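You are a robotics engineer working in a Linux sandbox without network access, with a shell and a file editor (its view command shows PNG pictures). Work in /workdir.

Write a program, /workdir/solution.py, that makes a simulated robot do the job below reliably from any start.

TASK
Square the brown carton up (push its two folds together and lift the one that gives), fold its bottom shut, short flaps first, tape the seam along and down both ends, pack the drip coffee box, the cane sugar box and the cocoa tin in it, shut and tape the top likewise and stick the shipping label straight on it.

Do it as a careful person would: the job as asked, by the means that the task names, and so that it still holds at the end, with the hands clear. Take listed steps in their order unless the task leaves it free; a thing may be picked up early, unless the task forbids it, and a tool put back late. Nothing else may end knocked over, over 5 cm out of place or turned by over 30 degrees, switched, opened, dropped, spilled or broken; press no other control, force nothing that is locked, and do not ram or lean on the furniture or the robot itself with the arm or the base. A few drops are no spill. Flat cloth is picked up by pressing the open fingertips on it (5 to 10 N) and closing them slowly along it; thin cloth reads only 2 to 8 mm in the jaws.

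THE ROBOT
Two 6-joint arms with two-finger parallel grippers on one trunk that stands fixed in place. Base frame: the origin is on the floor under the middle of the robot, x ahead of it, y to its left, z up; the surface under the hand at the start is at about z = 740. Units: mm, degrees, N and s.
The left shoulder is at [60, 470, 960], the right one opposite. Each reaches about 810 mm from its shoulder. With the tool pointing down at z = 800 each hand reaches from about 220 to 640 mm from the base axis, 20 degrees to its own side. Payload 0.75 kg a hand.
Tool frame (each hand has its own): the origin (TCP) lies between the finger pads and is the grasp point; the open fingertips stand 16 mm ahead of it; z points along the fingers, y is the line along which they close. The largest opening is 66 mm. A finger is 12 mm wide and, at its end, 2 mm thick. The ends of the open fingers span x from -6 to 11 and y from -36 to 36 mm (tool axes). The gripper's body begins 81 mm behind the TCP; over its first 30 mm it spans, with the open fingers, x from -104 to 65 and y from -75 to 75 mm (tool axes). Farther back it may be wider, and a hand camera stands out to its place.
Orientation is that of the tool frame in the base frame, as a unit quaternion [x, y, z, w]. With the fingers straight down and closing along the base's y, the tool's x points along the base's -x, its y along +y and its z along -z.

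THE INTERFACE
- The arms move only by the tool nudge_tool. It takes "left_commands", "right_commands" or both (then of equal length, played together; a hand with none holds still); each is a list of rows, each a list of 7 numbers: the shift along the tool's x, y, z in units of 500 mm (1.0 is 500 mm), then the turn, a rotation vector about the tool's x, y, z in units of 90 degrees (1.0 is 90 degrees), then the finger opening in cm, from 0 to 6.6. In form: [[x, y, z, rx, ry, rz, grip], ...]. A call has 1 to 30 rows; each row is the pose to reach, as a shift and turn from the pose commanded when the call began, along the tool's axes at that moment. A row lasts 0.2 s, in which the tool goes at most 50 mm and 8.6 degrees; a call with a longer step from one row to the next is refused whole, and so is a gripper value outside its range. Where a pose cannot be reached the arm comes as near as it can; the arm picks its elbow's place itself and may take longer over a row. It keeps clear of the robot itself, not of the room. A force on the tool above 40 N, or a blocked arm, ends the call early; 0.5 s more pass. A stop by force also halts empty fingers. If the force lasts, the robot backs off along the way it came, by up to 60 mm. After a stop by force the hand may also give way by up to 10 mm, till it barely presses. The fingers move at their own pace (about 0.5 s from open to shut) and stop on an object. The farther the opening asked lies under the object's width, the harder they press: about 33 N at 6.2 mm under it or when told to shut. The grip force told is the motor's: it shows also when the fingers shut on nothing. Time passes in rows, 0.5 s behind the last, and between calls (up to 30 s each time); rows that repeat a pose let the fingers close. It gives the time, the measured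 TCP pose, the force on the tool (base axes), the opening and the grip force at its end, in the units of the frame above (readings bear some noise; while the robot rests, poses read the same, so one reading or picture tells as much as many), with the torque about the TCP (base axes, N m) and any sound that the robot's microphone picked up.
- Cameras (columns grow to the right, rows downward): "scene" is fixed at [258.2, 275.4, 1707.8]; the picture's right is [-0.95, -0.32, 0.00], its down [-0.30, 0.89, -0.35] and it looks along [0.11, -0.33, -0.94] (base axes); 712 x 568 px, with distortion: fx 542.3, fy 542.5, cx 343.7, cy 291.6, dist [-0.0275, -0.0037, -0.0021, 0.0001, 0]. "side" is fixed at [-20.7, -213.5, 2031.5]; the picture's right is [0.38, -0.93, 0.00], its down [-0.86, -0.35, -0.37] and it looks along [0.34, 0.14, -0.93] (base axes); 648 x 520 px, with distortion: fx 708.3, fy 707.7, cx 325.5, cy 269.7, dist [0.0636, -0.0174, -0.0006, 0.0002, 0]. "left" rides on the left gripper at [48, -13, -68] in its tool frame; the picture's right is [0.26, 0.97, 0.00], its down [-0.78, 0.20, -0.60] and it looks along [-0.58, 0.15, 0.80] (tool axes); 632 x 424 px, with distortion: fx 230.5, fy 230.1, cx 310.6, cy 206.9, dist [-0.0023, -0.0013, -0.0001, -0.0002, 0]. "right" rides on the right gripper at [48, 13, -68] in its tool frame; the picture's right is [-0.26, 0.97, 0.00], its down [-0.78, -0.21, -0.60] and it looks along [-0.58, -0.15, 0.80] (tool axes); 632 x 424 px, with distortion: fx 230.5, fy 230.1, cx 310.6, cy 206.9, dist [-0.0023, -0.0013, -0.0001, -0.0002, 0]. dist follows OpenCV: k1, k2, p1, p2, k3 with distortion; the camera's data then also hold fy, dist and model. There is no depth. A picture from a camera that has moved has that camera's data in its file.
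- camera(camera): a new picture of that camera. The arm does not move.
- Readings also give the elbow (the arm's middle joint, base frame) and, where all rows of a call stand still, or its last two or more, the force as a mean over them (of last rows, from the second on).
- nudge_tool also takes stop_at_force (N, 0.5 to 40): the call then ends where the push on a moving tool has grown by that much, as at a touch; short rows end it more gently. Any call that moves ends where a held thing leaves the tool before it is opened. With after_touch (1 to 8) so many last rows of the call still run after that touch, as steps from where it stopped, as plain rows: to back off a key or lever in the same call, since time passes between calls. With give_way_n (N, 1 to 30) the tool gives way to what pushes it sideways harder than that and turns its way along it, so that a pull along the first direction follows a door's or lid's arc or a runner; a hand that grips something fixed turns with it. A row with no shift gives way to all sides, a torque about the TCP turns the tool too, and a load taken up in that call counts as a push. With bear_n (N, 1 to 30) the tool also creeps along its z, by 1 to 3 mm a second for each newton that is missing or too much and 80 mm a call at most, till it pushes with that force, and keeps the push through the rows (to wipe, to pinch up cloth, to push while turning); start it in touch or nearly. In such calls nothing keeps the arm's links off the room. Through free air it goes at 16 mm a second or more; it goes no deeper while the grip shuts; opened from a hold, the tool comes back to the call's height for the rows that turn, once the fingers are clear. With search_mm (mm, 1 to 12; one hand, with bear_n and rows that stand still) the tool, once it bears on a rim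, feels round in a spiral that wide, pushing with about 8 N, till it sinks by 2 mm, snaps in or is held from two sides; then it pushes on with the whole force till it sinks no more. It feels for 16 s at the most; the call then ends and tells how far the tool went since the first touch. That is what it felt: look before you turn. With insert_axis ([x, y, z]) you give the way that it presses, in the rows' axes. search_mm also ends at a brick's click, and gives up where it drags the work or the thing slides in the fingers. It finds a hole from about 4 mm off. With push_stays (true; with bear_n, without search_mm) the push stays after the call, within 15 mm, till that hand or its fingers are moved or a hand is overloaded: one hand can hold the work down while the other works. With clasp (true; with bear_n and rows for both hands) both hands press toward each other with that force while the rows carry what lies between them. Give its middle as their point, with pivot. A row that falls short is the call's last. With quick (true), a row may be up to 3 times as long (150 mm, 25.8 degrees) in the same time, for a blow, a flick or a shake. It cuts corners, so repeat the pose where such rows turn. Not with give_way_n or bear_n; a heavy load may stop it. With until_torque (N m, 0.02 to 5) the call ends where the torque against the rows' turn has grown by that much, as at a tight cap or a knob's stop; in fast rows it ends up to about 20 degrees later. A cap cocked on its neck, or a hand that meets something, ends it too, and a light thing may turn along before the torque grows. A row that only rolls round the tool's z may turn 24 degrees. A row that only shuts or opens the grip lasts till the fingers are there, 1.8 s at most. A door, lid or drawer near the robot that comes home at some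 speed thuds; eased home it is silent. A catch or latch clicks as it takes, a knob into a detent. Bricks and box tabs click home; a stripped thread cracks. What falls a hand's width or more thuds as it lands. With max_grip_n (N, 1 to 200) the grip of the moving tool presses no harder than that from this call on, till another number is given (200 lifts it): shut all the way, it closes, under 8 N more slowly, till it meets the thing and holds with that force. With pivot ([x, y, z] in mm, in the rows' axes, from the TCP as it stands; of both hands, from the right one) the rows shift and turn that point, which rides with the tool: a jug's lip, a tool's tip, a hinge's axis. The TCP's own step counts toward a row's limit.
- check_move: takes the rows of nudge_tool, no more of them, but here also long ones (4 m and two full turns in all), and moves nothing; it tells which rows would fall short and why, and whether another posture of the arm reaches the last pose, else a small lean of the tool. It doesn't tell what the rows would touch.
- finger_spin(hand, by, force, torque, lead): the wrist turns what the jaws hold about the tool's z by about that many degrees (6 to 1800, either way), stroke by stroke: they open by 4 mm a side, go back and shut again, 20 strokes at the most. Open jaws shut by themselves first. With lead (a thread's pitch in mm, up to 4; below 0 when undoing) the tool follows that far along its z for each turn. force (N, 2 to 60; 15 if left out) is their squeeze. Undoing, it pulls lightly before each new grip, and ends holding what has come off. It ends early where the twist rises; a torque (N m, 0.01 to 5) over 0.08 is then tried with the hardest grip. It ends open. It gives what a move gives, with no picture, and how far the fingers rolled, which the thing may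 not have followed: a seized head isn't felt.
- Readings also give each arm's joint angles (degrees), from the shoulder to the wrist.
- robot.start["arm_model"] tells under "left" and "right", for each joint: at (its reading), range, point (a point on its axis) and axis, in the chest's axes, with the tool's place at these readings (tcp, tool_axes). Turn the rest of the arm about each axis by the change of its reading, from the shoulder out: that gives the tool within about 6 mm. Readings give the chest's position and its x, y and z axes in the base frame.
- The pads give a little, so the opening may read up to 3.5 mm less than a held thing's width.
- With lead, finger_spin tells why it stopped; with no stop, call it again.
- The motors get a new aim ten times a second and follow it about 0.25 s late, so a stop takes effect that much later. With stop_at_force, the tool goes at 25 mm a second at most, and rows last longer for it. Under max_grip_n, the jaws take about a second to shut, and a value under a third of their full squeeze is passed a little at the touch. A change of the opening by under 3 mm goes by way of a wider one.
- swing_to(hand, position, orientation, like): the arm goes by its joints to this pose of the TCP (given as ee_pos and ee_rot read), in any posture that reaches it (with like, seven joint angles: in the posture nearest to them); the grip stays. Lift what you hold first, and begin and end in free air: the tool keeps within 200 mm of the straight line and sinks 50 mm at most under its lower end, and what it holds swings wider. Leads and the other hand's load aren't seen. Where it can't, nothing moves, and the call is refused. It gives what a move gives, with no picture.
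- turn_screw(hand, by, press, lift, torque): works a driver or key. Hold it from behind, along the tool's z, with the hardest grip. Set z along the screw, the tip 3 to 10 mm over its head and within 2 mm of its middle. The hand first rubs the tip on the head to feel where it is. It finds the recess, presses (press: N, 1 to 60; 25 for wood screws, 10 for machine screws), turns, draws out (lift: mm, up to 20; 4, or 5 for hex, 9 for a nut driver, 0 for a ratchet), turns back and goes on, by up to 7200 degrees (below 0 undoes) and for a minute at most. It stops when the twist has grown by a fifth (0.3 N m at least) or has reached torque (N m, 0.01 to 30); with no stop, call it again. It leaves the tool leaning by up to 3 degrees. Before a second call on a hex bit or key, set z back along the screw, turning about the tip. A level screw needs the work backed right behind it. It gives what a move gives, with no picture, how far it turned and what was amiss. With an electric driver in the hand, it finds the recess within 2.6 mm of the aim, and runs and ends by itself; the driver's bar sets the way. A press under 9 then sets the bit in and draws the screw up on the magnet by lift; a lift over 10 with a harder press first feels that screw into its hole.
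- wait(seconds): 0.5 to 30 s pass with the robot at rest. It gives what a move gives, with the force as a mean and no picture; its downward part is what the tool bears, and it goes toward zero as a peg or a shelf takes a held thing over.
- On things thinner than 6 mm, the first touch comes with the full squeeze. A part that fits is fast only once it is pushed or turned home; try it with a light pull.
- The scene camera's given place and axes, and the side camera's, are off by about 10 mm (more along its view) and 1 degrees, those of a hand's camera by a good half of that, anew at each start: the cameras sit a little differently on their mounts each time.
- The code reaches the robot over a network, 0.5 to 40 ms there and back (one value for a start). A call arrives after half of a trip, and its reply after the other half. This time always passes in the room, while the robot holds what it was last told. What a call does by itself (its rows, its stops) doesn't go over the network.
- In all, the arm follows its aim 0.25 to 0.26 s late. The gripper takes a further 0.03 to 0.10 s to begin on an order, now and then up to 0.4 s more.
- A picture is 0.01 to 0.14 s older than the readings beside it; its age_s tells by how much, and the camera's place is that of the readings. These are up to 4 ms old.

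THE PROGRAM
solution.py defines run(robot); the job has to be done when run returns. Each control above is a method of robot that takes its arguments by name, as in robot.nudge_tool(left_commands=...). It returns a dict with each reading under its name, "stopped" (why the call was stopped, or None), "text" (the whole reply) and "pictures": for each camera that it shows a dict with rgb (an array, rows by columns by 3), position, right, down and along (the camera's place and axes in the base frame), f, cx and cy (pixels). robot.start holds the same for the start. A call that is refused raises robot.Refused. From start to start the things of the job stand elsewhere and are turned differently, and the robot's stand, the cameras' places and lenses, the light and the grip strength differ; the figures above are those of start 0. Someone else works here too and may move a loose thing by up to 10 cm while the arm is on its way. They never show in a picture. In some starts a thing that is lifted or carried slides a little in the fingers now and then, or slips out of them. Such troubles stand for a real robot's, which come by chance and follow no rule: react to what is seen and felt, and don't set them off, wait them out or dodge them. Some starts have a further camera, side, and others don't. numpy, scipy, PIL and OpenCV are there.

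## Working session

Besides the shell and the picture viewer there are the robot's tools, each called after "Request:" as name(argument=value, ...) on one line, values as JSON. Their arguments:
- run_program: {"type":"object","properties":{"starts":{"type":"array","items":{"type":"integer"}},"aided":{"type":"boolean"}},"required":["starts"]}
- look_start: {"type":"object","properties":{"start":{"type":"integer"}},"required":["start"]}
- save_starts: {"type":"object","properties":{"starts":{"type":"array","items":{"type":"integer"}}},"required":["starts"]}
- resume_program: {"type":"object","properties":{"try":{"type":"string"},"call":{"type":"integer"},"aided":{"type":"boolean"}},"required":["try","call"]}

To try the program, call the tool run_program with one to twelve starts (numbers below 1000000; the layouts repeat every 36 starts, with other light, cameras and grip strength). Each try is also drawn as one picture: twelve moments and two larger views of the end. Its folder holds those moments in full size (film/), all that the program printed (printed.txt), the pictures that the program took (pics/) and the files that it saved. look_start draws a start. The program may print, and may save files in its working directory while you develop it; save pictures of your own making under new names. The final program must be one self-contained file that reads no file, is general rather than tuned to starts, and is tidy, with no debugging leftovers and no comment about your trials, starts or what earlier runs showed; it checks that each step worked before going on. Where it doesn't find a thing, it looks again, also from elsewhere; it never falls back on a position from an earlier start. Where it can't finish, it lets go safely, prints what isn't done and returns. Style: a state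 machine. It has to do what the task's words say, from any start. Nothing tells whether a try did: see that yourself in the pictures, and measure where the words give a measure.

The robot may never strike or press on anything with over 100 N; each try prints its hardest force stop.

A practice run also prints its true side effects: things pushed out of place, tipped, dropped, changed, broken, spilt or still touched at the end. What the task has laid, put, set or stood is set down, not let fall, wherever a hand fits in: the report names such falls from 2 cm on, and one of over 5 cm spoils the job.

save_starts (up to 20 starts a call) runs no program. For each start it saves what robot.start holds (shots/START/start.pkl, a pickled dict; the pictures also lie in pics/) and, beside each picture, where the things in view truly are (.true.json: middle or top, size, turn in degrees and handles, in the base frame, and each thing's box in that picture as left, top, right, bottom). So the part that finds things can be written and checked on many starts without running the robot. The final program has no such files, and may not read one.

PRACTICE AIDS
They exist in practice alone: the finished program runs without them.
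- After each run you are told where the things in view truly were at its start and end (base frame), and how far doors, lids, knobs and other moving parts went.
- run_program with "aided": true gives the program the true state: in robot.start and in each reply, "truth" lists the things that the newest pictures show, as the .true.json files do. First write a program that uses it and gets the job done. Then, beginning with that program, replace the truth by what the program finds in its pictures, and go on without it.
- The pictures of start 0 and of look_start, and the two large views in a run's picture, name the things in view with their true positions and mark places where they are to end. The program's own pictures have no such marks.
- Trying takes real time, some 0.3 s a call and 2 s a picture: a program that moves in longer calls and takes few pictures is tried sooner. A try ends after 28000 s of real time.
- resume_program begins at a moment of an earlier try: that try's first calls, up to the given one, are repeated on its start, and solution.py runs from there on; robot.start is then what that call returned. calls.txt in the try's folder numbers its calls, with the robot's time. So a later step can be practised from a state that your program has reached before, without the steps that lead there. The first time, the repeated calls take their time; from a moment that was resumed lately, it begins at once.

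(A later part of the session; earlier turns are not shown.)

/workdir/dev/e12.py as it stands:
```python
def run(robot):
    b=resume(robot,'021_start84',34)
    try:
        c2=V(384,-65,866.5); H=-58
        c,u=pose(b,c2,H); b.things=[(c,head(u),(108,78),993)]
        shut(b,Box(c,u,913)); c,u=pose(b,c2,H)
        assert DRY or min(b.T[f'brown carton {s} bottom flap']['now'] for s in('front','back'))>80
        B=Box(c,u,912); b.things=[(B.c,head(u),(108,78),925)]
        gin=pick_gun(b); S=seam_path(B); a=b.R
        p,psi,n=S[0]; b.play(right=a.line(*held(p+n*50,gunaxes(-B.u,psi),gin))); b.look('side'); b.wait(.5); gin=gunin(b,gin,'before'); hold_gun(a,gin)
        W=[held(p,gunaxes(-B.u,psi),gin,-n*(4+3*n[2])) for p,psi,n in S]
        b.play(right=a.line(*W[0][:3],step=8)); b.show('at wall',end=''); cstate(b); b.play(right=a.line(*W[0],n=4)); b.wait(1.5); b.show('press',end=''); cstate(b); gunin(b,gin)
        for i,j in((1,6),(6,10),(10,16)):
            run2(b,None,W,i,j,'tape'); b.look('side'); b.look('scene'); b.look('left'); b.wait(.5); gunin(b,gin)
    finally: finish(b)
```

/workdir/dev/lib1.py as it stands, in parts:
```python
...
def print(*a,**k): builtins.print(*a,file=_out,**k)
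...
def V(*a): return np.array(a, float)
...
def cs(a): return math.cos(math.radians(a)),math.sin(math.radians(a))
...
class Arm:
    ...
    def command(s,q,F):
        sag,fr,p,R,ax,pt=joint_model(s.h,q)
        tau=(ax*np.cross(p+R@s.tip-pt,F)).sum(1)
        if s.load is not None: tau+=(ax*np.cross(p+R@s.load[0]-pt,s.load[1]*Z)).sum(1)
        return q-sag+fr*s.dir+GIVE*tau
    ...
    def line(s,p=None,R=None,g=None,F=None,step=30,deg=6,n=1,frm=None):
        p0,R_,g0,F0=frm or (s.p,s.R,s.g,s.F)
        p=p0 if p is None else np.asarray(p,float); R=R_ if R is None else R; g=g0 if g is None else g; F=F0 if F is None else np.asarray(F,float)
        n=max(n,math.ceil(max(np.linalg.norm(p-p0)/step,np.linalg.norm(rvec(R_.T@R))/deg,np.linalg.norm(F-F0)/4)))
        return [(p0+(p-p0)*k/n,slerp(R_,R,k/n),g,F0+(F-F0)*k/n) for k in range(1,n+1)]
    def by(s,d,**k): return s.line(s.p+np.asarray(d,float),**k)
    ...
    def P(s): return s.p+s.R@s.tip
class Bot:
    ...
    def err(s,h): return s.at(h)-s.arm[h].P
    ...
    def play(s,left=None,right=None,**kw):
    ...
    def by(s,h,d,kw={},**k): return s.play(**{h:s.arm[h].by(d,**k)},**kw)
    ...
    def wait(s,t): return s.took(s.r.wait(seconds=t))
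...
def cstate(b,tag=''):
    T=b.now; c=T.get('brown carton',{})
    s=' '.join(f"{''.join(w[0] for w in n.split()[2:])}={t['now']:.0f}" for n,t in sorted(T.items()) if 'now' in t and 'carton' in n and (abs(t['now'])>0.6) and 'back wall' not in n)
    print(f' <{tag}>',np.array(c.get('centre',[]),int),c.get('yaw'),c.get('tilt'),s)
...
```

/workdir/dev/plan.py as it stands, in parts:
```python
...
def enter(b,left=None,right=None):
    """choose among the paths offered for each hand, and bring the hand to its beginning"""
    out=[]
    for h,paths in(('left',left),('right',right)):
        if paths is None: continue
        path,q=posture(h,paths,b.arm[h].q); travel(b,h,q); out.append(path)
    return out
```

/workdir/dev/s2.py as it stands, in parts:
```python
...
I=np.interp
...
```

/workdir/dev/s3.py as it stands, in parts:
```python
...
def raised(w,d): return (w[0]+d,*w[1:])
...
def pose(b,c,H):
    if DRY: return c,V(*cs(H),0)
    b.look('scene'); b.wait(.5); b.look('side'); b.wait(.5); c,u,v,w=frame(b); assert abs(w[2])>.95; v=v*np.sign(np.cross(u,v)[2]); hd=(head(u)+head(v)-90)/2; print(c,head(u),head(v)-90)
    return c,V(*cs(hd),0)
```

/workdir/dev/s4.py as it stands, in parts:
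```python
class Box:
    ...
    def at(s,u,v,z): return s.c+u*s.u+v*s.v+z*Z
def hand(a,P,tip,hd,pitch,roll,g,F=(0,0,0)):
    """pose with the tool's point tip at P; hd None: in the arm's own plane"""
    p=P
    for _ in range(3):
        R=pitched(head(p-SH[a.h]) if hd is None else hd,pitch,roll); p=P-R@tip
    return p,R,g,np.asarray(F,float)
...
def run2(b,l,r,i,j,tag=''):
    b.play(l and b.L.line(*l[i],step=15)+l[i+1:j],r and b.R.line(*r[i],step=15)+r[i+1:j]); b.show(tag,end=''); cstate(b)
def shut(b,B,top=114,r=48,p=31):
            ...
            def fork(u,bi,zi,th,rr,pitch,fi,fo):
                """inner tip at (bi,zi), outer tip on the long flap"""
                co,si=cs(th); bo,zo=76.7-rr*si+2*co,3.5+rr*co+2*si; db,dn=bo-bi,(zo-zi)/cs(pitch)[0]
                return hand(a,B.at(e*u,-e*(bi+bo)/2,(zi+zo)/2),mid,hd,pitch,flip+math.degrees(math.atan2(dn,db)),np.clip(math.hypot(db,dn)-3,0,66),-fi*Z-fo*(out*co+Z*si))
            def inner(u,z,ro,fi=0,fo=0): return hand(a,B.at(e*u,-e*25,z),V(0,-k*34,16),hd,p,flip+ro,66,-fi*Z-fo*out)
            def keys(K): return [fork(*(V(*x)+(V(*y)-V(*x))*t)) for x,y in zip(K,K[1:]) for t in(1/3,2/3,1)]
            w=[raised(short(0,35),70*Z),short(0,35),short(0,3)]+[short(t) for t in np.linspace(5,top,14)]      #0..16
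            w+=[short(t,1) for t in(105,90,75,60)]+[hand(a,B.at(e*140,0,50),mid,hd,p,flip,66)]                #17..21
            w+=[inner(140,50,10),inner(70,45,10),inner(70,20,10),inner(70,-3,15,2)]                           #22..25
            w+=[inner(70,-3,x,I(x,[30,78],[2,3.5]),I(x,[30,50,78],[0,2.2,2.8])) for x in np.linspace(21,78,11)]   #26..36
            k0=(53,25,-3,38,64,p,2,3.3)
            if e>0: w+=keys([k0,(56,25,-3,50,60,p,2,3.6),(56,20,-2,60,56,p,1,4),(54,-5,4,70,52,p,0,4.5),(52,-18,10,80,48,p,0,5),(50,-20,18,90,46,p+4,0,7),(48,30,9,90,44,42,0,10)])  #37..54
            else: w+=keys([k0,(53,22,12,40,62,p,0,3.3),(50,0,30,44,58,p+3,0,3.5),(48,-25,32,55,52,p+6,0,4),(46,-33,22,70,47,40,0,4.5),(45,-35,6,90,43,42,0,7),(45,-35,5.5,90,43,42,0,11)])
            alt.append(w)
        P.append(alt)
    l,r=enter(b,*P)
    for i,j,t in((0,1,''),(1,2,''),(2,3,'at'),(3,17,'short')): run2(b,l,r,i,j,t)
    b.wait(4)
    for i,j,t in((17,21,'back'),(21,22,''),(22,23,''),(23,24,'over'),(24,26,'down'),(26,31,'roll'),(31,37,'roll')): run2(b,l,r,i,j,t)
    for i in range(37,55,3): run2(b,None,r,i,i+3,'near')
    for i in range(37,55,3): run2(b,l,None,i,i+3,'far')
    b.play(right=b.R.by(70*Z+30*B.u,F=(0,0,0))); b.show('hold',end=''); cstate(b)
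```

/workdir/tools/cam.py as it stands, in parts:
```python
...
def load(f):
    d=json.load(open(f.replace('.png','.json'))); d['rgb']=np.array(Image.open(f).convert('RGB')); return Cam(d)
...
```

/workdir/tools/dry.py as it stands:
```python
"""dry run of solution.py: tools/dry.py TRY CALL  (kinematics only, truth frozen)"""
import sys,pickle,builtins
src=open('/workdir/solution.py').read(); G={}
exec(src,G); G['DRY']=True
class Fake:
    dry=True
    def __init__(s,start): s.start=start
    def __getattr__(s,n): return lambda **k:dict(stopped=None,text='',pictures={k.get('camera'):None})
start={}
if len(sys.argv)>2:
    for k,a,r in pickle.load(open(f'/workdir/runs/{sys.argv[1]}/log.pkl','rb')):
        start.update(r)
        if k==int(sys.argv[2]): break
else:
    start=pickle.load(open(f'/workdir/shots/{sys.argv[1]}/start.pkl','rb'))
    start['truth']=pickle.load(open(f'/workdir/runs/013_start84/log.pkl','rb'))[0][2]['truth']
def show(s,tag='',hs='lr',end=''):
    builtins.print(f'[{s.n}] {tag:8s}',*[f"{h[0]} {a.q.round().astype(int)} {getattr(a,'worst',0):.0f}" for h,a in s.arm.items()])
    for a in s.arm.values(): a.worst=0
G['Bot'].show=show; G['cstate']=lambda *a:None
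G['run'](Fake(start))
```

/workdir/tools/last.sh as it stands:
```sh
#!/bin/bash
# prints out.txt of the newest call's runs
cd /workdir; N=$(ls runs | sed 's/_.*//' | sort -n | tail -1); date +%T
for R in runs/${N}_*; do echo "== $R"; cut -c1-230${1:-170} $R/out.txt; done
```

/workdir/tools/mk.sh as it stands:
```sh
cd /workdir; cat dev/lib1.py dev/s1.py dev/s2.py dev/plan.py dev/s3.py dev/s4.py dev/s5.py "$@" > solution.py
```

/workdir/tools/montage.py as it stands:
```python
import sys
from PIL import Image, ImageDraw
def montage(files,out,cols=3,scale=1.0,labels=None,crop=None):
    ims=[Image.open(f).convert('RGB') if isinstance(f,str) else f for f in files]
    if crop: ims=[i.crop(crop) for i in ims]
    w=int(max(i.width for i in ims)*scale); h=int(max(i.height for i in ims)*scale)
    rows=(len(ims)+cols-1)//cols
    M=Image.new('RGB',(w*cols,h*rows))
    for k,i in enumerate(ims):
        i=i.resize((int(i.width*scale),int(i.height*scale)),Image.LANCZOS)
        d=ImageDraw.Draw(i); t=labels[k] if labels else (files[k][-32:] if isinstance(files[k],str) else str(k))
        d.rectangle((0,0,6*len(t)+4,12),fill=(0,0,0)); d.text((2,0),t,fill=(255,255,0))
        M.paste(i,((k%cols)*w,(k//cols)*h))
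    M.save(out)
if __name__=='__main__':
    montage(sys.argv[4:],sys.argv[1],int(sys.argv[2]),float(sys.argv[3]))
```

```bash
cd /workdir; python3 - <<'E'
s=open('dev/s4.py').read()
s=s.replace("e*(bi+bo)/2,(zi+zo)/2),mid,hd,pitch","e*(bi+bo)/2,(zi+zo)/2),mid,hd and hd-I(th+bi/3,[62,85,100],[0,20,35]),pitch")
open('dev/s4.py','w').write(s)
E
tools/mk.sh dev/e12.py; python3 tools/dry.py 021_start84 34 | grep -c -E "LIMIT|NO |NOT"; cat > tools/out.sh <<'E'
cd /workdir; tools/last.sh | grep -v LIMIT | tail -n +${1:-1} | sed -E 's/([lr]) \[[^]]*\] e/\1 e/g; s/ +/ /g; s/\[ /[/g; s/ rw=[0-9]+//' | cut -c1-${2:-260}
E
chmod +x tools/out.sh
```

```text
0
```

Request:
resume_program(try="021_start84", call=34, aided=true)

```text
start 84: the program crashed; ended at 107 s after 36 calls; force stops 0; side effects: mo carton back is still touched; mo carton left bottom is still touched; mo carton back bottom is still touched; mo carton front bottom is still touched; picture: runs/028_start84/film.png
truly, at the start (base frame, mm): drip coffee box middle [317.0, 152.0, 761.0], turned -160.0 degrees; brown carton inside top [388.0, -47.0, 818.0], turned -90.0 degrees; cane sugar box middle [403.0, 263.0, 755.0], turned -139.0 degrees; cocoa tin middle [599.0, 94.0, 760.0], turned 92.0 degrees; shipping label middle [531.0, 258.0, 815.0], turned -90.0 degrees; brown carton back bottom flap middle [344.0, -197.0, 751.0], turned to 0.0 degrees (shut 90.0, open 0.0); brown carton front bottom flap middle [344.0, -47.0, 742.0], turned to 0.0 degrees (shut 90.0, open 0.0); brown carton left bottom flap middle [348.0, -17.0, 748.0], turned to 0.0 degrees (shut 90.0, open 0.0); brown carton back wall middle [433.0, -197.0, 751.0], turned to 178.0 degrees (shut 90.0, open 0.0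); brown carton left wall middle [433.0, -17.0, 748.0], turned to 2.0 degrees (shut 90.0, open 0.0); brown carton back top flap middle [522.0, -197.0, 751.0], turned to 0.0 degrees (shut 90.0, open 0.0); brown carton front top flap middle [522.0, -47.0, 742.0], turned to 0.0 degrees (shut 90.0, open 0.0); brown carton left top flap middle [518.0, -17.0, 748.0], turned to 0.0 degrees (shut 90.0, open 0.0); label feeder middle [564.0, 258.0, 777.0], turned -90.0 degrees; red tape gun middle [457.0, -458.0, 769.0], turned 10.0 degrees
truly, at the end (base frame, mm): brown carton middle [309.0, -114.0, 866.0], turned -58.0 degrees; drip coffee box middle [317.0, 152.0, 761.0], turned -160.0 degrees; brown carton inside top [374.0, -73.0, 910.0], turned -58.0 degrees; cane sugar box middle [403.0, 263.0, 755.0], turned -139.0 degrees; cocoa tin middle [599.0, 94.0, 760.0], turned 92.0 degrees; shipping label middle [531.0, 258.0, 815.0], turned -90.0 degrees; brown carton left bottom flap middle [337.0, -18.0, 912.0], turned to 91.1 degrees (shut 90.0, open 0.0); brown carton back bottom flap middle [431.0, -43.0, 953.0], turned to 18.7 degrees (shut 90.0, open 0.0); brown carton left wall middle [318.0, 15.0, 866.0], turned to 87.7 degrees (shut 90.0, open 0.0); brown carton back wall middle [442.0, -36.0, 866.0], turned to 92.3 degrees (shut 90.0, open 0.0); brown carton right bottom flap middle [413.0, -132.0, 913.0], turned to 89.0 degrees (shut 90.0, open 0.0); brown carton front bottom flap middle [341.0, -94.0, 921.0], turned to 83.0 degrees (shut 90.0, open 0.0); brown carton right wall middle [433.0, -165.0, 866.0], turned to 87.7 degrees (shut 90.0, open 0.0); brown carton left top flap middle [318.0, 15.0, 781.0], turned to 0.0 degrees (shut 90.0, open 0.0); brown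 carton back top flap middle [446.0, -34.0, 777.0], turned to -6.4 degrees (shut 90.0, open 0.0); brown carton front top flap middle [314.0, -110.0, 777.0], turned to 9.6 degrees (shut 90.0, open 0.0)
truly, parts that move: brown carton back bottom flap turns from 90 (shut) to 0 (open) degrees: 0 at the start, -1 to 37.8 on the way, 18.7 at the end; brown carton front bottom flap turns from 90 (shut) to 0 (open) degrees: 0 at the start, 0 to 90.3 on the way, 83 at the end; brown carton left bottom flap turns from 90 (shut) to 0 (open) degrees: 0 at the start, 0 to 127.9 on the way, 91.1 at the end; brown carton back wall turns from 90 (shut) to 0 (open) degrees: 178 at the start, 91.9 to 178 on the way, 92.3 at the end; brown carton left wall turns from 90 (shut) to 0 (open) degrees: 2 at the start, 2 to 88.1 on the way, 87.7 at the end; brown carton back top flap turns from 90 (shut) to 0 (open) degrees: 0 at the start, -6.4 to 1.1 on the way, -6.4 at the end; brown carton front top flap turns from 90 (shut) to 0 (open) degrees: 0 at the start, -1.7 to 9.8 on the way, 9.6 at the end; brown carton left top flap turns from 90 (shut) to 0 (open) degrees: 0 at the start, 0 to 0 on the way, 0 at the end
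Traceback (most recent call last):
  File "solution.py", line 483, in run
    assert DRY or min(b.T[f'brown carton {s} bottom flap']['now'] for s in('front','back'))>80
           ^^^^^^^^^^^^^^^^^^^^^^^^^^^^^^^^^^^^^^^^^^^^^^^^^^^^^^^^^^^^^^^^^^^^^^^^^^^^^^^^^^^
AssertionError
```

```bash
cd /workdir; tools/out.sh 18; d=$(ls -d runs/* | tail -1); ls $d/pics | grep png | tr '\n' ' '
```

```text
[56] near l e[4.7 2.6 9.6] F[0 2 3] r e[0. -0.2 -0.1] F[1 -2 1] <> [322 -104 866] -58.0 90 bbf=37 fbf=60 lbf=96 lw=87 rbf=91
[57] near l e[6.6 3.1 10.7] F[-1 0 2] r e[-0.6 0.6 3.8] F[3 1 7] <> [322 -104 866] -58.0 90 bbf=35 fbf=74 lbf=94 lw=87 rbf=88
[58] near l e[6.8 3.1 11.2] F[-1 2 2] r e[-1.7 -1. -1.1] F[2 1 7] <> [321 -105 866] -58.0 90 bbf=34 fbf=90 ftf=1 lbf=93 lw=87 rbf=90
[59] near l e[6.8 2.8 11.7] F[0 1 2] r e[-2.8 -0.2 -0.1] F[3 2 9] <> [319 -106 866] -58.0 90 bbf=31 fbf=90 ftf=4 lbf=92 lw=87 rbf=90
[60] far l e[10.2 5.5 7.7] F[2 -1 -2] r e[-3.3 -0.3 -0.1] F[1 2 10] <> [318 -107 866] -58.0 90 bbf=32 fbf=90 ftf=4 lbf=90 lw=88 rbf=90
[61] far l e[14.7 8.8 7.8] F[1 0 0] r e[-3.4 -0.5 -0.3] F[2 1 10] <> [318 -107 866] -58.0 90 bbf=29 fbf=90 ftf=4 lbf=90 lw=88 rbf=90
[62] far l e[23.5 11.6 9.5] F[2 4 7] r e[-3.5 -0.6 -0.3] F[0 0 11] <> [318 -107 866] -58.0 90 bbf=28 fbf=90 ftf=4 lbf=90 lw=88 rbf=90
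[63] far l e[27.8 11.8 14.6] F[1 7 10] r e[-3.8 -1. -0.3] F[0 -2 12] <> [317 -107 866] -58.0 90 bbf=34 fbf=90 ftf=5 lbf=90 lw=87 rbf=90
[64] far l e[30.7 14.2 8.5] F[1 4 10] r e[-4.4 -1.2 -1. ] F[1 0 9] <> [310 -112 865] -58.0 90 bbf=19 fbf=90 ftf=10 lbf=90 lw=87 rbf=90
[65] far l e[30.6 14.2 8.4] F[1 5 16] r e[-4.4 -1.3 -1.1] F[1 0 10] <> [310 -112 865] -58.0 90 bbf=19 fbf=90 ftf=10 lbf=91 lw=87 rbf=90
[66] hold l e[29. 12.5 8.2] F[1 4 17] r e[-0.3 -1.2 1.1] F[-1 1 -3] <> [309 -114 866] -58.0 90 bbf=19 btf=-6 fbf=83 ftf=10 lbf=91 lw=88 rbf=89
[375. -74.9 866. ] -57.675665848395894 -60.056867343242
calls 70 t 107.2
047_scene.png 049_side.png 087_scene.png 089_side.png 
```

```bash
cd /workdir; python3 - <<'E'
import sys; sys.path.insert(0,'tools')
from PIL import Image
from montage import montage
import glob
d='runs/028_start84/'
f=Image.open(d+'film.png'); a=f.crop((640,600,1280,1000))
s=Image.open(d+'pics/089_side.png'); c=Image.open(d+'pics/087_scene.png')
fl=sorted(glob.glob(d+'film/*.png')); print(fl)
montage([c.crop((230,200,450,400)).resize((660,600),Image.LANCZOS),s.crop((150,150,370,350)).resize((660,600),Image.LANCZOS)],'view/m.png',2,1)
E
```

```text
['runs/028_start84/film/00_51s.png', 'runs/028_start84/film/01_55s.png', 'runs/028_start84/film/02_61s.png', 'runs/028_start84/film/03_66s.png', 'runs/028_start84/film/04_74s.png', 'runs/028_start84/film/05_80s.png', 'runs/028_start84/film/06_86s.png', 'runs/028_start84/film/07_92s.png', 'runs/028_start84/film/08_99s.png', 'runs/028_start84/film/09_104s.png', 'runs/028_start84/film/10_105s.png', 'runs/028_start84/film/11_107s.png']
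```

View /workdir/view/m.png

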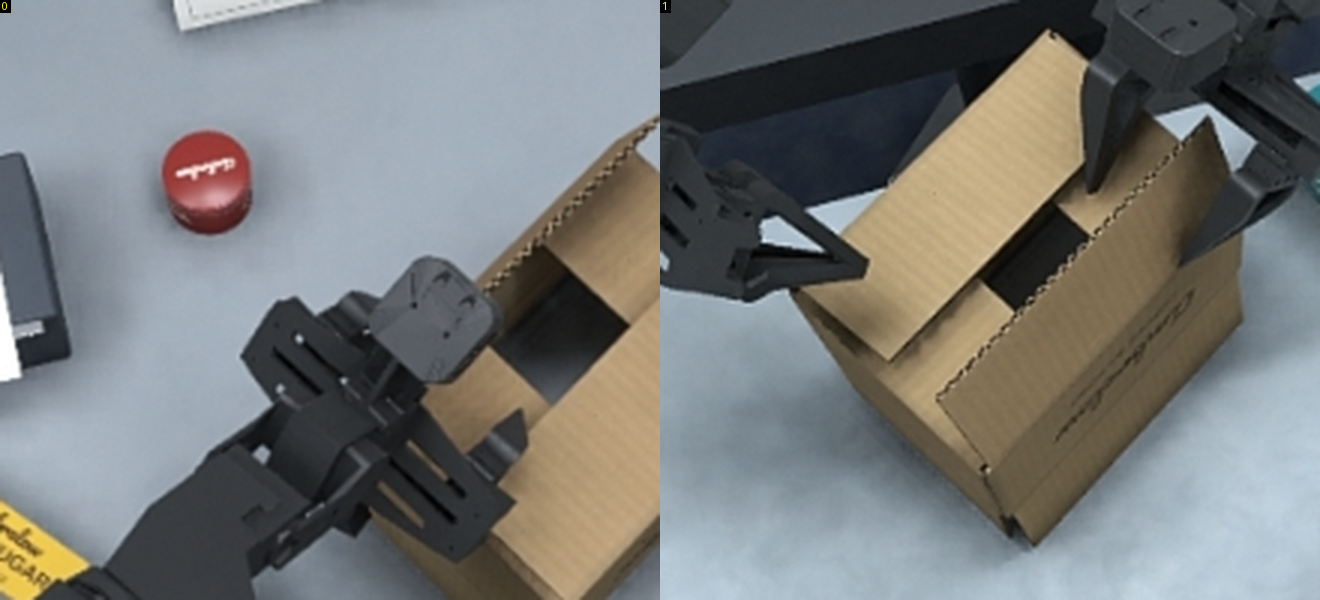

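```bash
cd /workdir; python3 - <<'E'
s=open('dev/s4.py').read()
s=s.replace("-fi*Z-fo*(out*co+Z*si))","-fi*Z-fo*out)")
i=s.index("            k0=("); j=s.index("            alt.append")
s=s[:i]+'''            k0=(53,25,-3,38,64,p,4,2.8)
            if e>0: w+=keys([k0,(56,25,-3,50,60,p,5,2.3),(56,20,-2,60,56,p,5,2),(54,-5,4,70,52,p,5,1.5),(52,-18,10,80,48,p,6,1),(50,-20,18,90,46,p+4,8,0),(48,30,9,90,44,42,13,0)])  #37..54
            else: w+=keys([k0,(56,23,-3,54,60,p,6,3.5),(56,12,8,55,58,p,4.5,4),(52,-8,20,58,56,p+3,5,3.5),(48,-28,22,68,50,38,6.5,2.5),(45,-35,7,90,43,42,9,0),(45,-35,5.5,90,43,42,11,0)])
'''+s[j:]
s=s.replace("""    for i in range(37,55,3): run2(b,l,None,i,i+3,'far')
""","""    bias=0
    for i in range(37,55,3):
        for _ in range(3):
            run2(b,[(*w[:3],w[3]+bias*B.v) for w in l],None,i if _==0 else i+2,i+3,'far %.1f'%bias); e=b.err('left')@B.v
            if abs(e)<5: break
            bias=np.clip(bias-.14*e,-3,3)
""")
open('dev/s4.py','w').write(s)
E
tools/mk.sh dev/e12.py; python3 tools/dry.py 021_start84 34 | grep -c -E "LIMIT|NO |NOT"
```

```text
0
```

Request:
resume_program(try="021_start84", call=34, aided=true)

```text
start 84: the program crashed; ended at 113 s after 42 calls; force stops 0; side effects: mo carton back is still touched; mo carton left bottom is still touched; mo carton back bottom is still touched; mo carton front bottom is still touched; picture: runs/029_start84/film.png
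truly, at the start (base frame, mm): drip coffee box middle [317.0, 152.0, 761.0], turned -160.0 degrees; brown carton inside top [388.0, -47.0, 818.0], turned -90.0 degrees; cane sugar box middle [403.0, 263.0, 755.0], turned -139.0 degrees; cocoa tin middle [599.0, 94.0, 760.0], turned 92.0 degrees; shipping label middle [531.0, 258.0, 815.0], turned -90.0 degrees; brown carton back bottom flap middle [344.0, -197.0, 751.0], turned to 0.0 degrees (shut 90.0, open 0.0); brown carton front bottom flap middle [344.0, -47.0, 742.0], turned to 0.0 degrees (shut 90.0, open 0.0); brown carton left bottom flap middle [348.0, -17.0, 748.0], turned to 0.0 degrees (shut 90.0, open 0.0); brown carton back wall middle [433.0, -197.0, 751.0], turned to 178.0 degrees (shut 90.0, open 0.0); brown carton left wall middle [433.0, -17.0, 748.0], turned to 2.0 degrees (shut 90.0, open 0.0); brown carton back top flap middle [522.0, -197.0, 751.0], turned to 0.0 degrees (shut 90.0, open 0.0); brown carton front top flap middle [522.0, -47.0, 742.0], turned to 0.0 degrees (shut 90.0, open 0.0); brown carton left top flap middle [518.0, -17.0, 748.0], turned to 0.0 degrees (shut 90.0, open 0.0); label feeder middle [564.0, 258.0, 777.0], turned -90.0 degrees; red tape gun middle [457.0, -458.0, 769.0], turned 10.0 degrees
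truly, at the end (base frame, mm): brown carton middle [291.0, -128.0, 863.0], turned -53.0 degrees; drip coffee box middle [317.0, 152.0, 761.0], turned -160.0 degrees; brown carton inside top [352.0, -82.0, 909.0], turned -53.0 degrees; cane sugar box middle [403.0, 263.0, 755.0], turned -139.0 degrees; cocoa tin middle [599.0, 94.0, 760.0], turned 92.0 degrees; shipping label middle [531.0, 258.0, 815.0], turned -90.0 degrees; brown carton left bottom flap middle [312.0, -31.0, 911.0], turned to 90.5 degrees (shut 90.0, open 0.0); brown carton back bottom flap middle [404.0, -52.0, 951.0], turned to 25.3 degrees (shut 90.0, open 0.0); brown carton back wall middle [418.0, -41.0, 866.0], turned to 92.6 degrees (shut 90.0, open 0.0); brown carton front bottom flap middle [320.0, -106.0, 924.0], turned to 76.6 degrees (shut 90.0, open 0.0); brown carton left wall middle [291.0, 1.0, 865.0], turned to 87.4 degrees (shut 90.0, open 0.0); brown carton right bottom flap middle [396.0, -139.0, 913.0], turned to 88.3 degrees (shut 90.0, open 0.0); brown carton right wall middle [418.0, -170.0, 865.0], turned to 87.4 degrees (shut 90.0, open 0.0); brown carton left top flap middle [292.0, 2.0, 780.0], turned to 0.0 degrees (shut 90.0, open 0.0); brown carton back top flap middle [421.0, -39.0, 778.0], turned to -3.7 degrees (shut 90.0, open 0.0); brown carton front top flap middle [301.0, -120.0, 776.0], turned to 16.3 degrees (shut 90.0, open 0.0)
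truly, parts that move: brown carton back bottom flap turns from 90 (shut) to 0 (open) degrees: 0 at the start, 0 to 50.4 on the way, 25.3 at the end; brown carton front bottom flap turns from 90 (shut) to 0 (open) degrees: 0 at the start, 0 to 90.3 on the way, 76.6 at the end; brown carton left bottom flap turns from 90 (shut) to 0 (open) degrees: 0 at the start, 0 to 127.3 on the way, 90.5 at the end; brown carton back wall turns from 90 (shut) to 0 (open) degrees: 178 at the start, 91.9 to 178 on the way, 92.6 at the end; brown carton left wall turns from 90 (shut) to 0 (open) degrees: 2 at the start, 2 to 88.1 on the way, 87.4 at the end; brown carton back top flap turns from 90 (shut) to 0 (open) degrees: 0 at the start, -3.7 to 1.2 on the way, -3.7 at the end; brown carton front top flap turns from 90 (shut) to 0 (open) degrees: 0 at the start, -1.9 to 18.3 on the way, 16.3 at the end; brown carton left top flap turns from 90 (shut) to 0 (open) degrees: 0 at the start, 0 to 0 on the way, 0 at the end
Traceback (most recent call last):
  File "solution.py", line 488, in run
    assert DRY or min(b.T[f'brown carton {s} bottom flap']['now'] for s in('front','back'))>80
           ^^^^^^^^^^^^^^^^^^^^^^^^^^^^^^^^^^^^^^^^^^^^^^^^^^^^^^^^^^^^^^^^^^^^^^^^^^^^^^^^^^^
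AssertionError
```

```bash
cd /workdir; tools/out.sh 19; d=$(ls -d runs/* | tail -1); ls $d/pics | grep png | tr '\n' ' '
```

```text
[57] near l e[9.4 5.3 11.1] F[0 1 1] r e[-1.6 -0.5 2.1] F[1 -1 7] <> [321 -104 866] -58.0 90 bbf=31 fbf=76 lbf=93 lw=88 rbf=88
[58] near l e[9.5 5.2 11.4] F[0 1 2] r e[-3. -0.7 -0.9] F[3 1 9] <> [320 -104 866] -58.0 90 bbf=31 fbf=90 ftf=1 lbf=93 lw=88 rbf=90
[59] near l e[8.4 4.1 11.8] F[0 0 2] r e[-2.1 0.1 -0.6] F[4 3 13] <> [317 -106 866] -58.0 90 bbf=29 fbf=90 ftf=3 lbf=92 lw=88 rbf=90
[60] far 0.0 l e[13.3 6. 8. ] F[3 0 10] r e[-3.1 -0.4 -0.6] F[1 -1 14] <> [316 -107 866] -58.0 90 bbf=42 fbf=90 ftf=4 lbf=96 lw=88 rbf=90
[61] far -2.0 l e[12.7 6.2 7.7] F[7 -1 10] r e[-3.3 -0.4 -0.6] F[0 0 14] <> [316 -107 866] -58.0 90 bbf=43 fbf=90 ftf=4 lbf=97 lw=88 rbf=90
STOP 62 stopped in row 1 (left hand): the held thing left the tool; the commanded pose is now the measured one
[62] far -3.0 l e[-0.7 0. 0.6] F[-1 3 3] r e[-3.4 -0.9 0.3] F[-1 -2 3] <> [316 -107 866] -58.0 90 bbf=41 fbf=90 ftf=5 lbf=95 lw=88 rbf=90
[63] far -3.0 l e[-17.8 -11.8 1.8] F[4 1 3] r e[-3.6 -0.5 0.7] F[0 -1 2] <> [294 -123 863] -55.0 89 bbf=50 fbf=88 ftf=18 lbf=91 lw=88 rbf=90
[64] far -0.0 l e[-18.5 -12.3 2.3] F[1 0 5] r e[-3.6 -0.4 0.8] F[0 0 2] <> [293 -124 863] -55.0 89 bbf=50 fbf=88 ftf=18 lbf=90 lw=87 rbf=90
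[65] far 3.0 l e[-9.3 -6.9 2.9] F[0 1 4] r e[-3.7 -0.4 1.2] F[0 0 2] <> [298 -121 864] -55.0 89 bbf=47 fbf=89 ftf=14 lbf=90 lw=87 rbf=90
[66] far 3.0 l e[0. 1.8 -0.3] F[0 4 5] r e[-3.5 -0.3 1.4] F[-1 -1 2] <> [297 -122 864] -54.0 89 bbf=35 fbf=88 ftf=14 lbf=90 lw=87 rbf=90
[67] far 3.0 l e[6.4 5.7 -9.2] F[0 4 7] r e[-3.5 -0.2 1.5] F[0 0 2] <> [293 -126 864] -53.0 89 bbf=25 btf=-3 fbf=88 lbf=92 lw=87 rbf=90
[68] far 1.8 l e[6.2 5.3 -9.1] F[2 4 8] r e[-3.4 -0.2 1.6] F[0 -1 2] <> [293 -126 864] -53.0 89 bbf=25 btf=-3 fbf=88 lbf=92 lw=87 rbf=90
[69] far 0.7 l e[4.9 4.3 -8.8] F[1 4 8] r e[-3.4 -0.2 1.7] F[0 0 1] <> [292 -127 864] -53.0 89 bbf=25 btf=-4 fbf=88 lbf=91 lw=87 rbf=90
[70] far -0.2 l e[6.3 -1.4 8.3] F[0 5 18] r e[-3.4 -0.1 1.7] F[0 1 2] <> [291 -127 864] -53.0 89 bbf=25 btf=-4 fbf=88 lbf=91 lw=87 rbf=90
[71] far -0.2 l e[6.1 -1.8 8. ] F[0 2 20] r e[-3.3 0.2 1.6] F[0 -1 2] <> [291 -127 864] -53.0 89 bbf=25 btf=-4 fbf=88 lbf=90 lw=87 rbf=90
[72] hold l e[6.3 -2. 7.9] F[2 3 21] r e[4.7 2.4 21.8] F[0 -1 -3] <> [291 -127 864] -53.0 89 bbf=25 btf=-4 fbf=77 ftf=16 lbf=90 lw=87 rbf=88
[354.6 -84.4 865. ] -53.34899633985646 -55.61115600151148
calls 76 t 113.2
047_scene.png 049_side.png 094_scene.png 096_side.png 
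```

```bash
cd /workdir
python3 - <<'E'
s=open('dev/s4.py').read()
i=s.index("            k0=(")
s=s[:i]+'''            w+=keys([(53,25,-3,38,64,p,4,3.6),(56,22,-3,52,60,p,5,3.3),(58,18,-3,66,58,p,5,3)])                #37..42
            w+=[inner(70,-3,88,2,2),inner(100,20,85),inner(150,55,60),inner(150,110,0)]                        #43..46
            def long(th,off=0):
                co,si=cs(th); m=out*co+Z*si; rr=I(th,[30,90],[58,48])
                return hand(a,B.at(e*25,-e*(76.7-rr*si),3.5+rr*co)+m*(3+off),mid,hd,52,flip,0,-m*I(th,[25,60,90],[1,5.5,8])*(off==0))
            w+=[raised(long(25,25),50*Z),long(25,18)]+[long(t) for t in np.linspace(25,90,14)]+[long(90,20),long(90,70)]   #47,48,49..62,63,64
            alt.append(w)
        P.append(alt)
    l,r=enter(b,*P)
    for i,j,t in((0,1,''),(1,2,''),(2,3,'at'),(3,17,'short')): run2(b,l,r,i,j,t)
    b.wait(4)
    for i,j,t in((17,21,'back'),(21,22,''),(22,23,''),(23,24,'over'),(24,26,'down'),(26,31,'roll'),(31,37,'roll'),(37,40,'pinch'),(40,43,'pinch')): run2(b,l,r,i,j,t)
    b.wait(8)
    for i in range(43,49): run2(b,l,r,i,i+1,'out')
    for i,j in((49,53),(53,58),(58,63)): run2(b,l,r,i,j,'long')
    b.wait(8); run2(b,l,r,63,65,'free'); b.play(right=b.R.by(40*Z+100*B.u))
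def straddle(b,B,f=10):
    a=b.L; k=lambda z,F=0:hand(a,B.at(-40,0,z),V(0,0,16),None,45,0,66,-F*Z)
    for w in(k(75),k(35,2),k(6,f)): b.play(a.line(*w,step=8)); b.show('hold',end=''); cstate(b)
'''
s=s.replace("mid,hd and hd-I(th+bi/3,[62,85,100],[0,20,35]),pitch","mid,hd,pitch").replace("[0,2.2,2.8]","[0,2.8,3.6]")
open('dev/s4.py','w').write(s)
s=open('dev/e12.py').read()
s=s.replace("shut(b,Box(c,u,913)); c,u=pose(b,c2,H)","shut(b,Box(c,u,913)); c,u=pose(b,c2,H); straddle(b,Box(c,u,913)); c,u=pose(b,c2,H)")
open('dev/e12.py','w').write(s)
E
tools/mk.sh dev/e12.py; python3 tools/dry.py 021_start84 34 | grep  -E "LIMIT|NO |NOT|Err"
```

```text
(no output)
```

Request:
resume_program(try="021_start84", call=34, aided=true)

```text
start 84: the program ran to its end; ended at 173 s after 78 calls; force stops 0; side effects: mo carton back bottom is still touched; mo carton front bottom is still touched; picture: runs/030_start84/film.png
truly, at the start (base frame, mm): drip coffee box middle [317.0, 152.0, 761.0], turned -160.0 degrees; brown carton inside top [388.0, -47.0, 818.0], turned -90.0 degrees; cane sugar box middle [403.0, 263.0, 755.0], turned -139.0 degrees; cocoa tin middle [599.0, 94.0, 760.0], turned 92.0 degrees; shipping label middle [531.0, 258.0, 815.0], turned -90.0 degrees; brown carton back bottom flap middle [344.0, -197.0, 751.0], turned to 0.0 degrees (shut 90.0, open 0.0); brown carton front bottom flap middle [344.0, -47.0, 742.0], turned to 0.0 degrees (shut 90.0, open 0.0); brown carton left bottom flap middle [348.0, -17.0, 748.0], turned to 0.0 degrees (shut 90.0, open 0.0); brown carton back wall middle [433.0, -197.0, 751.0], turned to 178.0 degrees (shut 90.0, open 0.0); brown carton left wall middle [433.0, -17.0, 748.0],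 turned to 2.0 degrees (shut 90.0, open 0.0); brown carton back top flap middle [522.0, -197.0, 751.0], turned to 0.0 degrees (shut 90.0, open 0.0); brown carton front top flap middle [522.0, -47.0, 742.0], turned to 0.0 degrees (shut 90.0, open 0.0); brown carton left top flap middle [518.0, -17.0, 748.0], turned to 0.0 degrees (shut 90.0, open 0.0); label feeder middle [564.0, 258.0, 777.0], turned -90.0 degrees; red tape gun middle [457.0, -458.0, 769.0], turned 10.0 degrees
truly, at the end (base frame, mm): brown carton middle [310.0, -105.0, 866.0], turned -54.0 degrees; drip coffee box middle [317.0, 152.0, 761.0], turned -160.0 degrees; brown carton inside top [372.0, -59.0, 911.0], turned -54.0 degrees; cane sugar box middle [403.0, 263.0, 755.0], turned -139.0 degrees; cocoa tin middle [599.0, 94.0, 760.0], turned 92.0 degrees; shipping label middle [531.0, 258.0, 815.0], turned -90.0 degrees; brown carton left bottom flap middle [331.0, -5.0, 914.0], turned to 89.2 degrees (shut 90.0, open 0.0); brown carton front bottom flap middle [340.0, -83.0, 923.0], turned to 80.9 degrees (shut 90.0, open 0.0); brown carton back bottom flap middle [405.0, -38.0, 924.0], turned to 79.2 degrees (shut 90.0, open 0.0); brown carton left wall middle [309.0, 26.0, 866.0], turned to 89.1 degrees (shut 90.0, open 0.0); brown carton back wall middle [435.0, -16.0, 866.0], turned to 90.9 degrees (shut 90.0, open 0.0); brown carton right bottom flap middle [414.0, -115.0, 914.0], turned to 89.2 degrees (shut 90.0, open 0.0); brown carton left top flap middle [309.0, 26.0, 782.0], turned to 0.0 degrees (shut 90.0, open 0.0); brown carton right wall middle [436.0, -146.0, 866.0], turned to 89.1 degrees (shut 90.0, open 0.0); brown carton front top flap middle [311.0, -104.0, 778.0],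 turned to 1.4 degrees (shut 90.0, open 0.0); brown carton back top flap middle [435.0, -15.0, 778.0], turned to -0.3 degrees (shut 90.0, open 0.0)
truly, parts that move: brown carton back bottom flap turns from 90 (shut) to 0 (open) degrees: 0 at the start, 0 to 90.3 on the way, 79.2 at the end; brown carton front bottom flap turns from 90 (shut) to 0 (open) degrees: 0 at the start, 0 to 90.3 on the way, 80.9 at the end; brown carton left bottom flap turns from 90 (shut) to 0 (open) degrees: 0 at the start, 0 to 127.5 on the way, 89.2 at the end; brown carton back wall turns from 90 (shut) to 0 (open) degrees: 178 at the start, 90.3 to 178 on the way, 90.9 at the end; brown carton left wall turns from 90 (shut) to 0 (open) degrees: 2 at the start, 2 to 89.7 on the way, 89.1 at the end; brown carton back top flap turns from 90 (shut) to 0 (open) degrees: 0 at the start, -3 to 1 on the way, -0.3 at the end; brown carton front top flap turns from 90 (shut) to 0 (open) degrees: 0 at the start, -2 to 4.8 on the way, 1.4 at the end; brown carton left top flap turns from 90 (shut) to 0 (open) degrees: 0 at the start, 0 to 0 on the way, 0 at the end
```

```bash
cd /workdir; tools/out.sh 13; d=$(ls -d runs/* | tail -1); ls $d/pics | grep png | tr '\n' ' '
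```

```text
[52] roll l e[1.7 -1.8 11.9] F[2 1 5] r e[-1.4 -0.7 1.4] F[-6 -5 4] <> [322 -101 866] -59.0 90 bbf=16 fbf=12 ftf=-2 lbf=99 lw=87 rbf=97
[53] roll l e[4.2 2.9 8.4] F[2 3 3] r e[-2.5 -1.2 -2.8] F[-8 -6 3] <> [322 -101 866] -59.0 90 bbf=39 fbf=40 ftf=-1 lbf=98 lw=87 rbf=95
[54] pinch l e[0.5 -2.6 6. ] F[3 0 12] r e[-3.6 1.6 -0.2] F[-7 -4 7] <> [321 -104 866] -57.0 90 bbf=56 fbf=49 lbf=98 lw=87 rbf=89
[55] pinch l e[0.6 -3.7 6.3] F[5 -2 12] r e[-3.2 0.9 -3.2] F[-7 -4 4] <> [322 -105 867] -56.0 90 bbf=69 fbf=63 ftf=1 lbf=98 lw=87 rbf=95
[57] out l e[-6.7 -5.2 6.3] F[0 1 0] r e[1.2 1.7 0.8] F[1 1 -1] <> [323 -105 866] -56.0 90 bbf=49 fbf=35 lbf=98 lw=88 rbf=88
[58] out l e[-0.7 0.9 0.1] F[2 -5 -2] r e[0.8 -0.9 1.2] F[1 1 -3] <> [318 -93 866] -55.0 90 bbf=38 fbf=35 lbf=86 lw=89 rbf=86
[59] out l e[-0.7 -0.9 0.2] F[3 -4 -1] r e[0.5 -0.7 1.5] F[0 0 -2] <> [318 -93 866] -55.0 90 bbf=38 fbf=35 lbf=86 lw=89 rbf=86
[60] out l e[0.7 -0. 0.3] F[0 0 -3] r e[-1.9 -0.4 2.2] F[3 2 -1] <> [318 -93 866] -55.0 90 bbf=38 fbf=35 lbf=86 lw=89 rbf=86
[61] out l e[-0.6 0.9 -0.3] F[-4 4 -2] r e[-0. 0.6 3. ] F[0 0 -3] <> [318 -93 866] -55.0 90 bbf=38 fbf=35 ftf=1 lbf=86 lw=89 rbf=86
[62] out l e[-1.1 -0.5 -0.5] F[0 0 1] r e[-0.7 0.2 0.5] F[0 0 3] <> [318 -93 866] -55.0 90 bbf=38 fbf=35 ftf=1 lbf=86 lw=89 rbf=86
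[63] long l e[-2.9 -1.4 -2.4] F[2 0 4] r e[2.6 -0.3 0.5] F[-4 -4 1] <> [310 -100 866] -55.0 90 bbf=46 fbf=41 ftf=1 lbf=86 lw=90 rbf=87
[64] long l e[-0.2 0.2 -3.1] F[4 -1 7] r e[3.2 0.2 0.6] F[-5 -2 4] <> [309 -100 866] -55.0 90 bbf=76 fbf=66 lbf=89 lw=90 rbf=89
[65] long l e[-2.5 -3.6 8.2] F[-4 5 21] r e[2.4 -1.1 -0.6] F[2 0 12] <> [306 -103 866] -55.0 90 bbf=90 btf=-3 fbf=90 ftf=5 lbf=90 lw=89 rbf=90
[67] free l e[0.8 0.9 1.4] F[1 -1 -3] r e[2.4 -1.1 2.3] F[0 0 -3] <> [308 -103 866] -54.0 90 bbf=52 btf=-1 fbf=52 lbf=88 lw=89 rbf=88
[370.9 -58.2 866. ] -53.67317404787977 -53.92782056585727
[73] hold l e[-0.1 0.2 1. ] F[3 -5 -1] r e[1.7 -1.1 1.4] F[-4 -1 -2] <> [308 -103 866] -54.0 90 bbf=52 btf=-1 fbf=52 ftf=2 lbf=88 lw=89 rbf=88
[74] hold l e[0.2 -0.9 1.1] F[0 -1 6] r e[1.8 -1.1 1.6] F[-4 -1 -2] <> [309 -102 866] -54.0 90 bbf=64 fbf=69 ftf=1 lbf=88 lw=90 rbf=88
[75] hold l e[-1.8 -3.1 11.1] F[-4 8 24] r e[1.9 -1.1 1.7] F[-3 -1 0] <> [310 -103 866] -54.0 90 bbf=88 fbf=90 ftf=1 lbf=90 lw=90 rbf=90
[371.9 -58. 866. ] -53.73146726941421 -54.54661438094972
[82] to gun l e[-2.2 -3.5 11.1] F[-4 8 25] r e[0.2 -0.6 -0.3] F[1 0 1] <> [310 -104 866] -54.0 90 bbf=89 fbf=90 ftf=1 lbf=90 lw=90 rbf=90
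[83] to gun l e[-2.1 -3.6 11.1] F[-3 7 23] r e[0.5 -1. 1.6] F[1 -1 1] <> [310 -104 866] -54.0 90 bbf=89 fbf=90 ftf=1 lbf=90 lw=90 rbf=90
[84] to gun l e[-2. -3.6 11.1] F[-3 7 25] r e[0.4 -1.1 1.2] F[1 0 2] <> [310 -104 866] -54.0 90 bbf=89 fbf=90 ftf=1 lbf=90 lw=90 rbf=90
22.8
[86] slid l e[-2. -3.4 11. ] F[-4 8 23] r e[-0.4 -2.2 -0.6] F[-4 0 -2] <> [310 -104 866] -54.0 90 bbf=89 fbf=90 ftf=1 lbf=90 lw=90 rbf=90
[87] rolled l e[-2.1 -3.5 11. ] F[-4 7 25] r e[-3.4 3.6 -3.6] F[1 1 -1] <> [310 -104 866] -54.0 90 bbf=89 fbf=90 ftf=1 lbf=90 lw=90 rbf=90
[88] lift l e[-2.1 -3.5 11. ] F[-3 8 24] r e[-4.1 4.4 -2. ] F[0 1 -8] <> [310 -104 866] -54.0 90 bbf=89 fbf=90 ftf=1 lbf=90 lw=90 rbf=90
[89] lift l e[-2.1 -3.6 11. ] F[-4 8 24] r e[0.6 0.4 0.3] F[0 0 -7] <> [310 -104 866] -54.0 90 bbf=89 fbf=90 ftf=1 lbf=90 lw=90 rbf=90
 gun roller [492.1 -435.4 858.5] tcp in gun [-204. 23.7 0.5] turn [13.8 0.7 3.4] []
 gun before roller [508.4 -181.8 869. ] tcp in gun [-196.6 21.3 0.1] turn [-4.9 -8.3 4.7] []
 SOUND heard: thud
STOP 95 stopped in row 7 (right hand): the held thing left the tool; the commanded pose is now the measured one
[95] at wall l e[-1.1 -4.8 15.4] F[0 2 5] r e[0.2 -0.3 -0.2] F[2 0 -1] <> [310 -105 866] -54.0 90 bbf=84 fbf=86 ftf=1 lbf=90 lw=89 rbf=89
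[97] press l e[-0.4 -5.2 16.9] F[0 1 4] r e[-10.7 7.3 -0.6] F[1 -1 2] <> [310 -105 866] -54.0 90 bbf=82 fbf=84 ftf=1 lbf=89 lw=89 rbf=89
[98] tape l e[-0.3 -5.4 17.4] F[0 1 5] r e[-7.8 9.2 2.1] F[0 0 -4] <> [310 -105 866] -54.0 90 bbf=81 fbf=83 ftf=1 lbf=89 lw=89 rbf=89
[103] tape l e[-0.3 -6. 18. ] F[-1 0 4] r e[-6. -7. -21.5] F[5 1 0] <> [310 -105 866] -54.0 90 bbf=80 fbf=82 ftf=1 lbf=89 lw=89 rbf=89
[108] tape l e[-0.3 -6.3 18.8] F[-1 0 4] r e[-2.7 -9.5 -20.4] F[1 -1 -2] <> [310 -105 866] -54.0 90 bbf=80 fbf=81 ftf=1 lbf=89 lw=89 rbf=89
calls 112 t 173.4
047_scene.png 049_side.png 090_scene.png 092_side.png 098_scene.png 100_side.png 115_side.png 118_side.png 125_side.png 126_scene.png 127_left.png 130_side.png 131_scene.png 132_left.png 135_side.png 136_scene.png 137_left.png 
```

```bash
cd /workdir; d=runs/030_start84; python3 tools/montage.py view/m.png 3 0.66 $d/pics/115_side.png $d/pics/118_side.png $d/pics/125_side.png $d/film/08*.png $d/film/09*.png $d/pics/126_scene.png; sed -n '84,97p' $d/calls.txt | cut -c1-200; python3 - <<'E'
import pickle
L=pickle.load(open('/workdir/runs/030_start84/log.pkl','rb'))
for k,a,r in L:
    if 84<=k<=96: print(k,r.get('time'),r.get('right_finger_gap'),r.get('right_gripper_force'),r.get('right_ft_torque'))
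print([r['text'][:600] for k,a,r in L if k==95])
E
```

```text
84 141.3 s nudge_tool
85 143.0 s nudge_tool
86 146.4 s nudge_tool
87 149.2 s nudge_tool
88 150.8 s nudge_tool
89 154.6 s nudge_tool
90 154.6 s camera
91 155.7 s wait
92 157.7 s nudge_tool
93 157.7 s camera
94 158.8 s wait
95 161.0 s nudge_tool
96 162.3 s nudge_tool
97 164.3 s wait
84 141.3 44.0 0.0 [0.01, 0.01, 0.01]
85 143.0 22.8 21.0 [0.07, -0.1, 0.14]
86 146.4 21.8 20.4 [-0.18, -0.18, -0.1]
87 149.2 21.8 21.4 [-0.21, -0.03, -0.09]
88 150.8 21.8 21.5 [-0.37, -0.07, -0.02]
89 154.6 21.8 21.2 [0.17, 0.11, -0.05]
90 None None None None
91 155.7 21.8 21.2 [0.16, 0.08, -0.07]
92 157.7 21.8 21.5 [-0.08, -0.11, 0.0]
93 None None None None
94 158.8 21.8 21.2 [-0.09, -0.17, 0.03]
95 161.0 0.0 15.4 [0.07, 0.01, 0.07]
96 162.3 0.0 14.8 [-0.04, 0.04, -0.07]
['time: 161.0\nleft_ee_pos: [340.3, -20.5, 945.3]\nleft_ee_rot: [0.455, 0.796, -0.201, 0.345]\nleft_contact_force: [0.4, 2.0, 4.6]\nleft_ft_torque: [0.05, 0.03, 0.01]\nleft_finger_gap: 66.0\nleft_gripper_force: 0.5\nleft_joint angles: [60.3, 19.2, 0.0, 99.2, -0.9, 14.6, 1.5]\nleft_elbow: [137.8, 334.9, 1222.7]\nright_ee_pos: [512.1, -249.5, 1035.0]\nright_ee_rot: [-0.113, 0.722, 0.373, 0.571]\nright_contact_force: [1.9, -0.1, -1.1]\nright_ft_torque: [0.07, 0.01, 0.07]\nright_finger_gap: 0.0\nright_gripper_force: 15.4\nright_joint angles: [16.0, 6.7, 0.0, 125.6, -38.5, -44.8, 51.8]\nright_elbow: [153.3, -445.1, ']
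```

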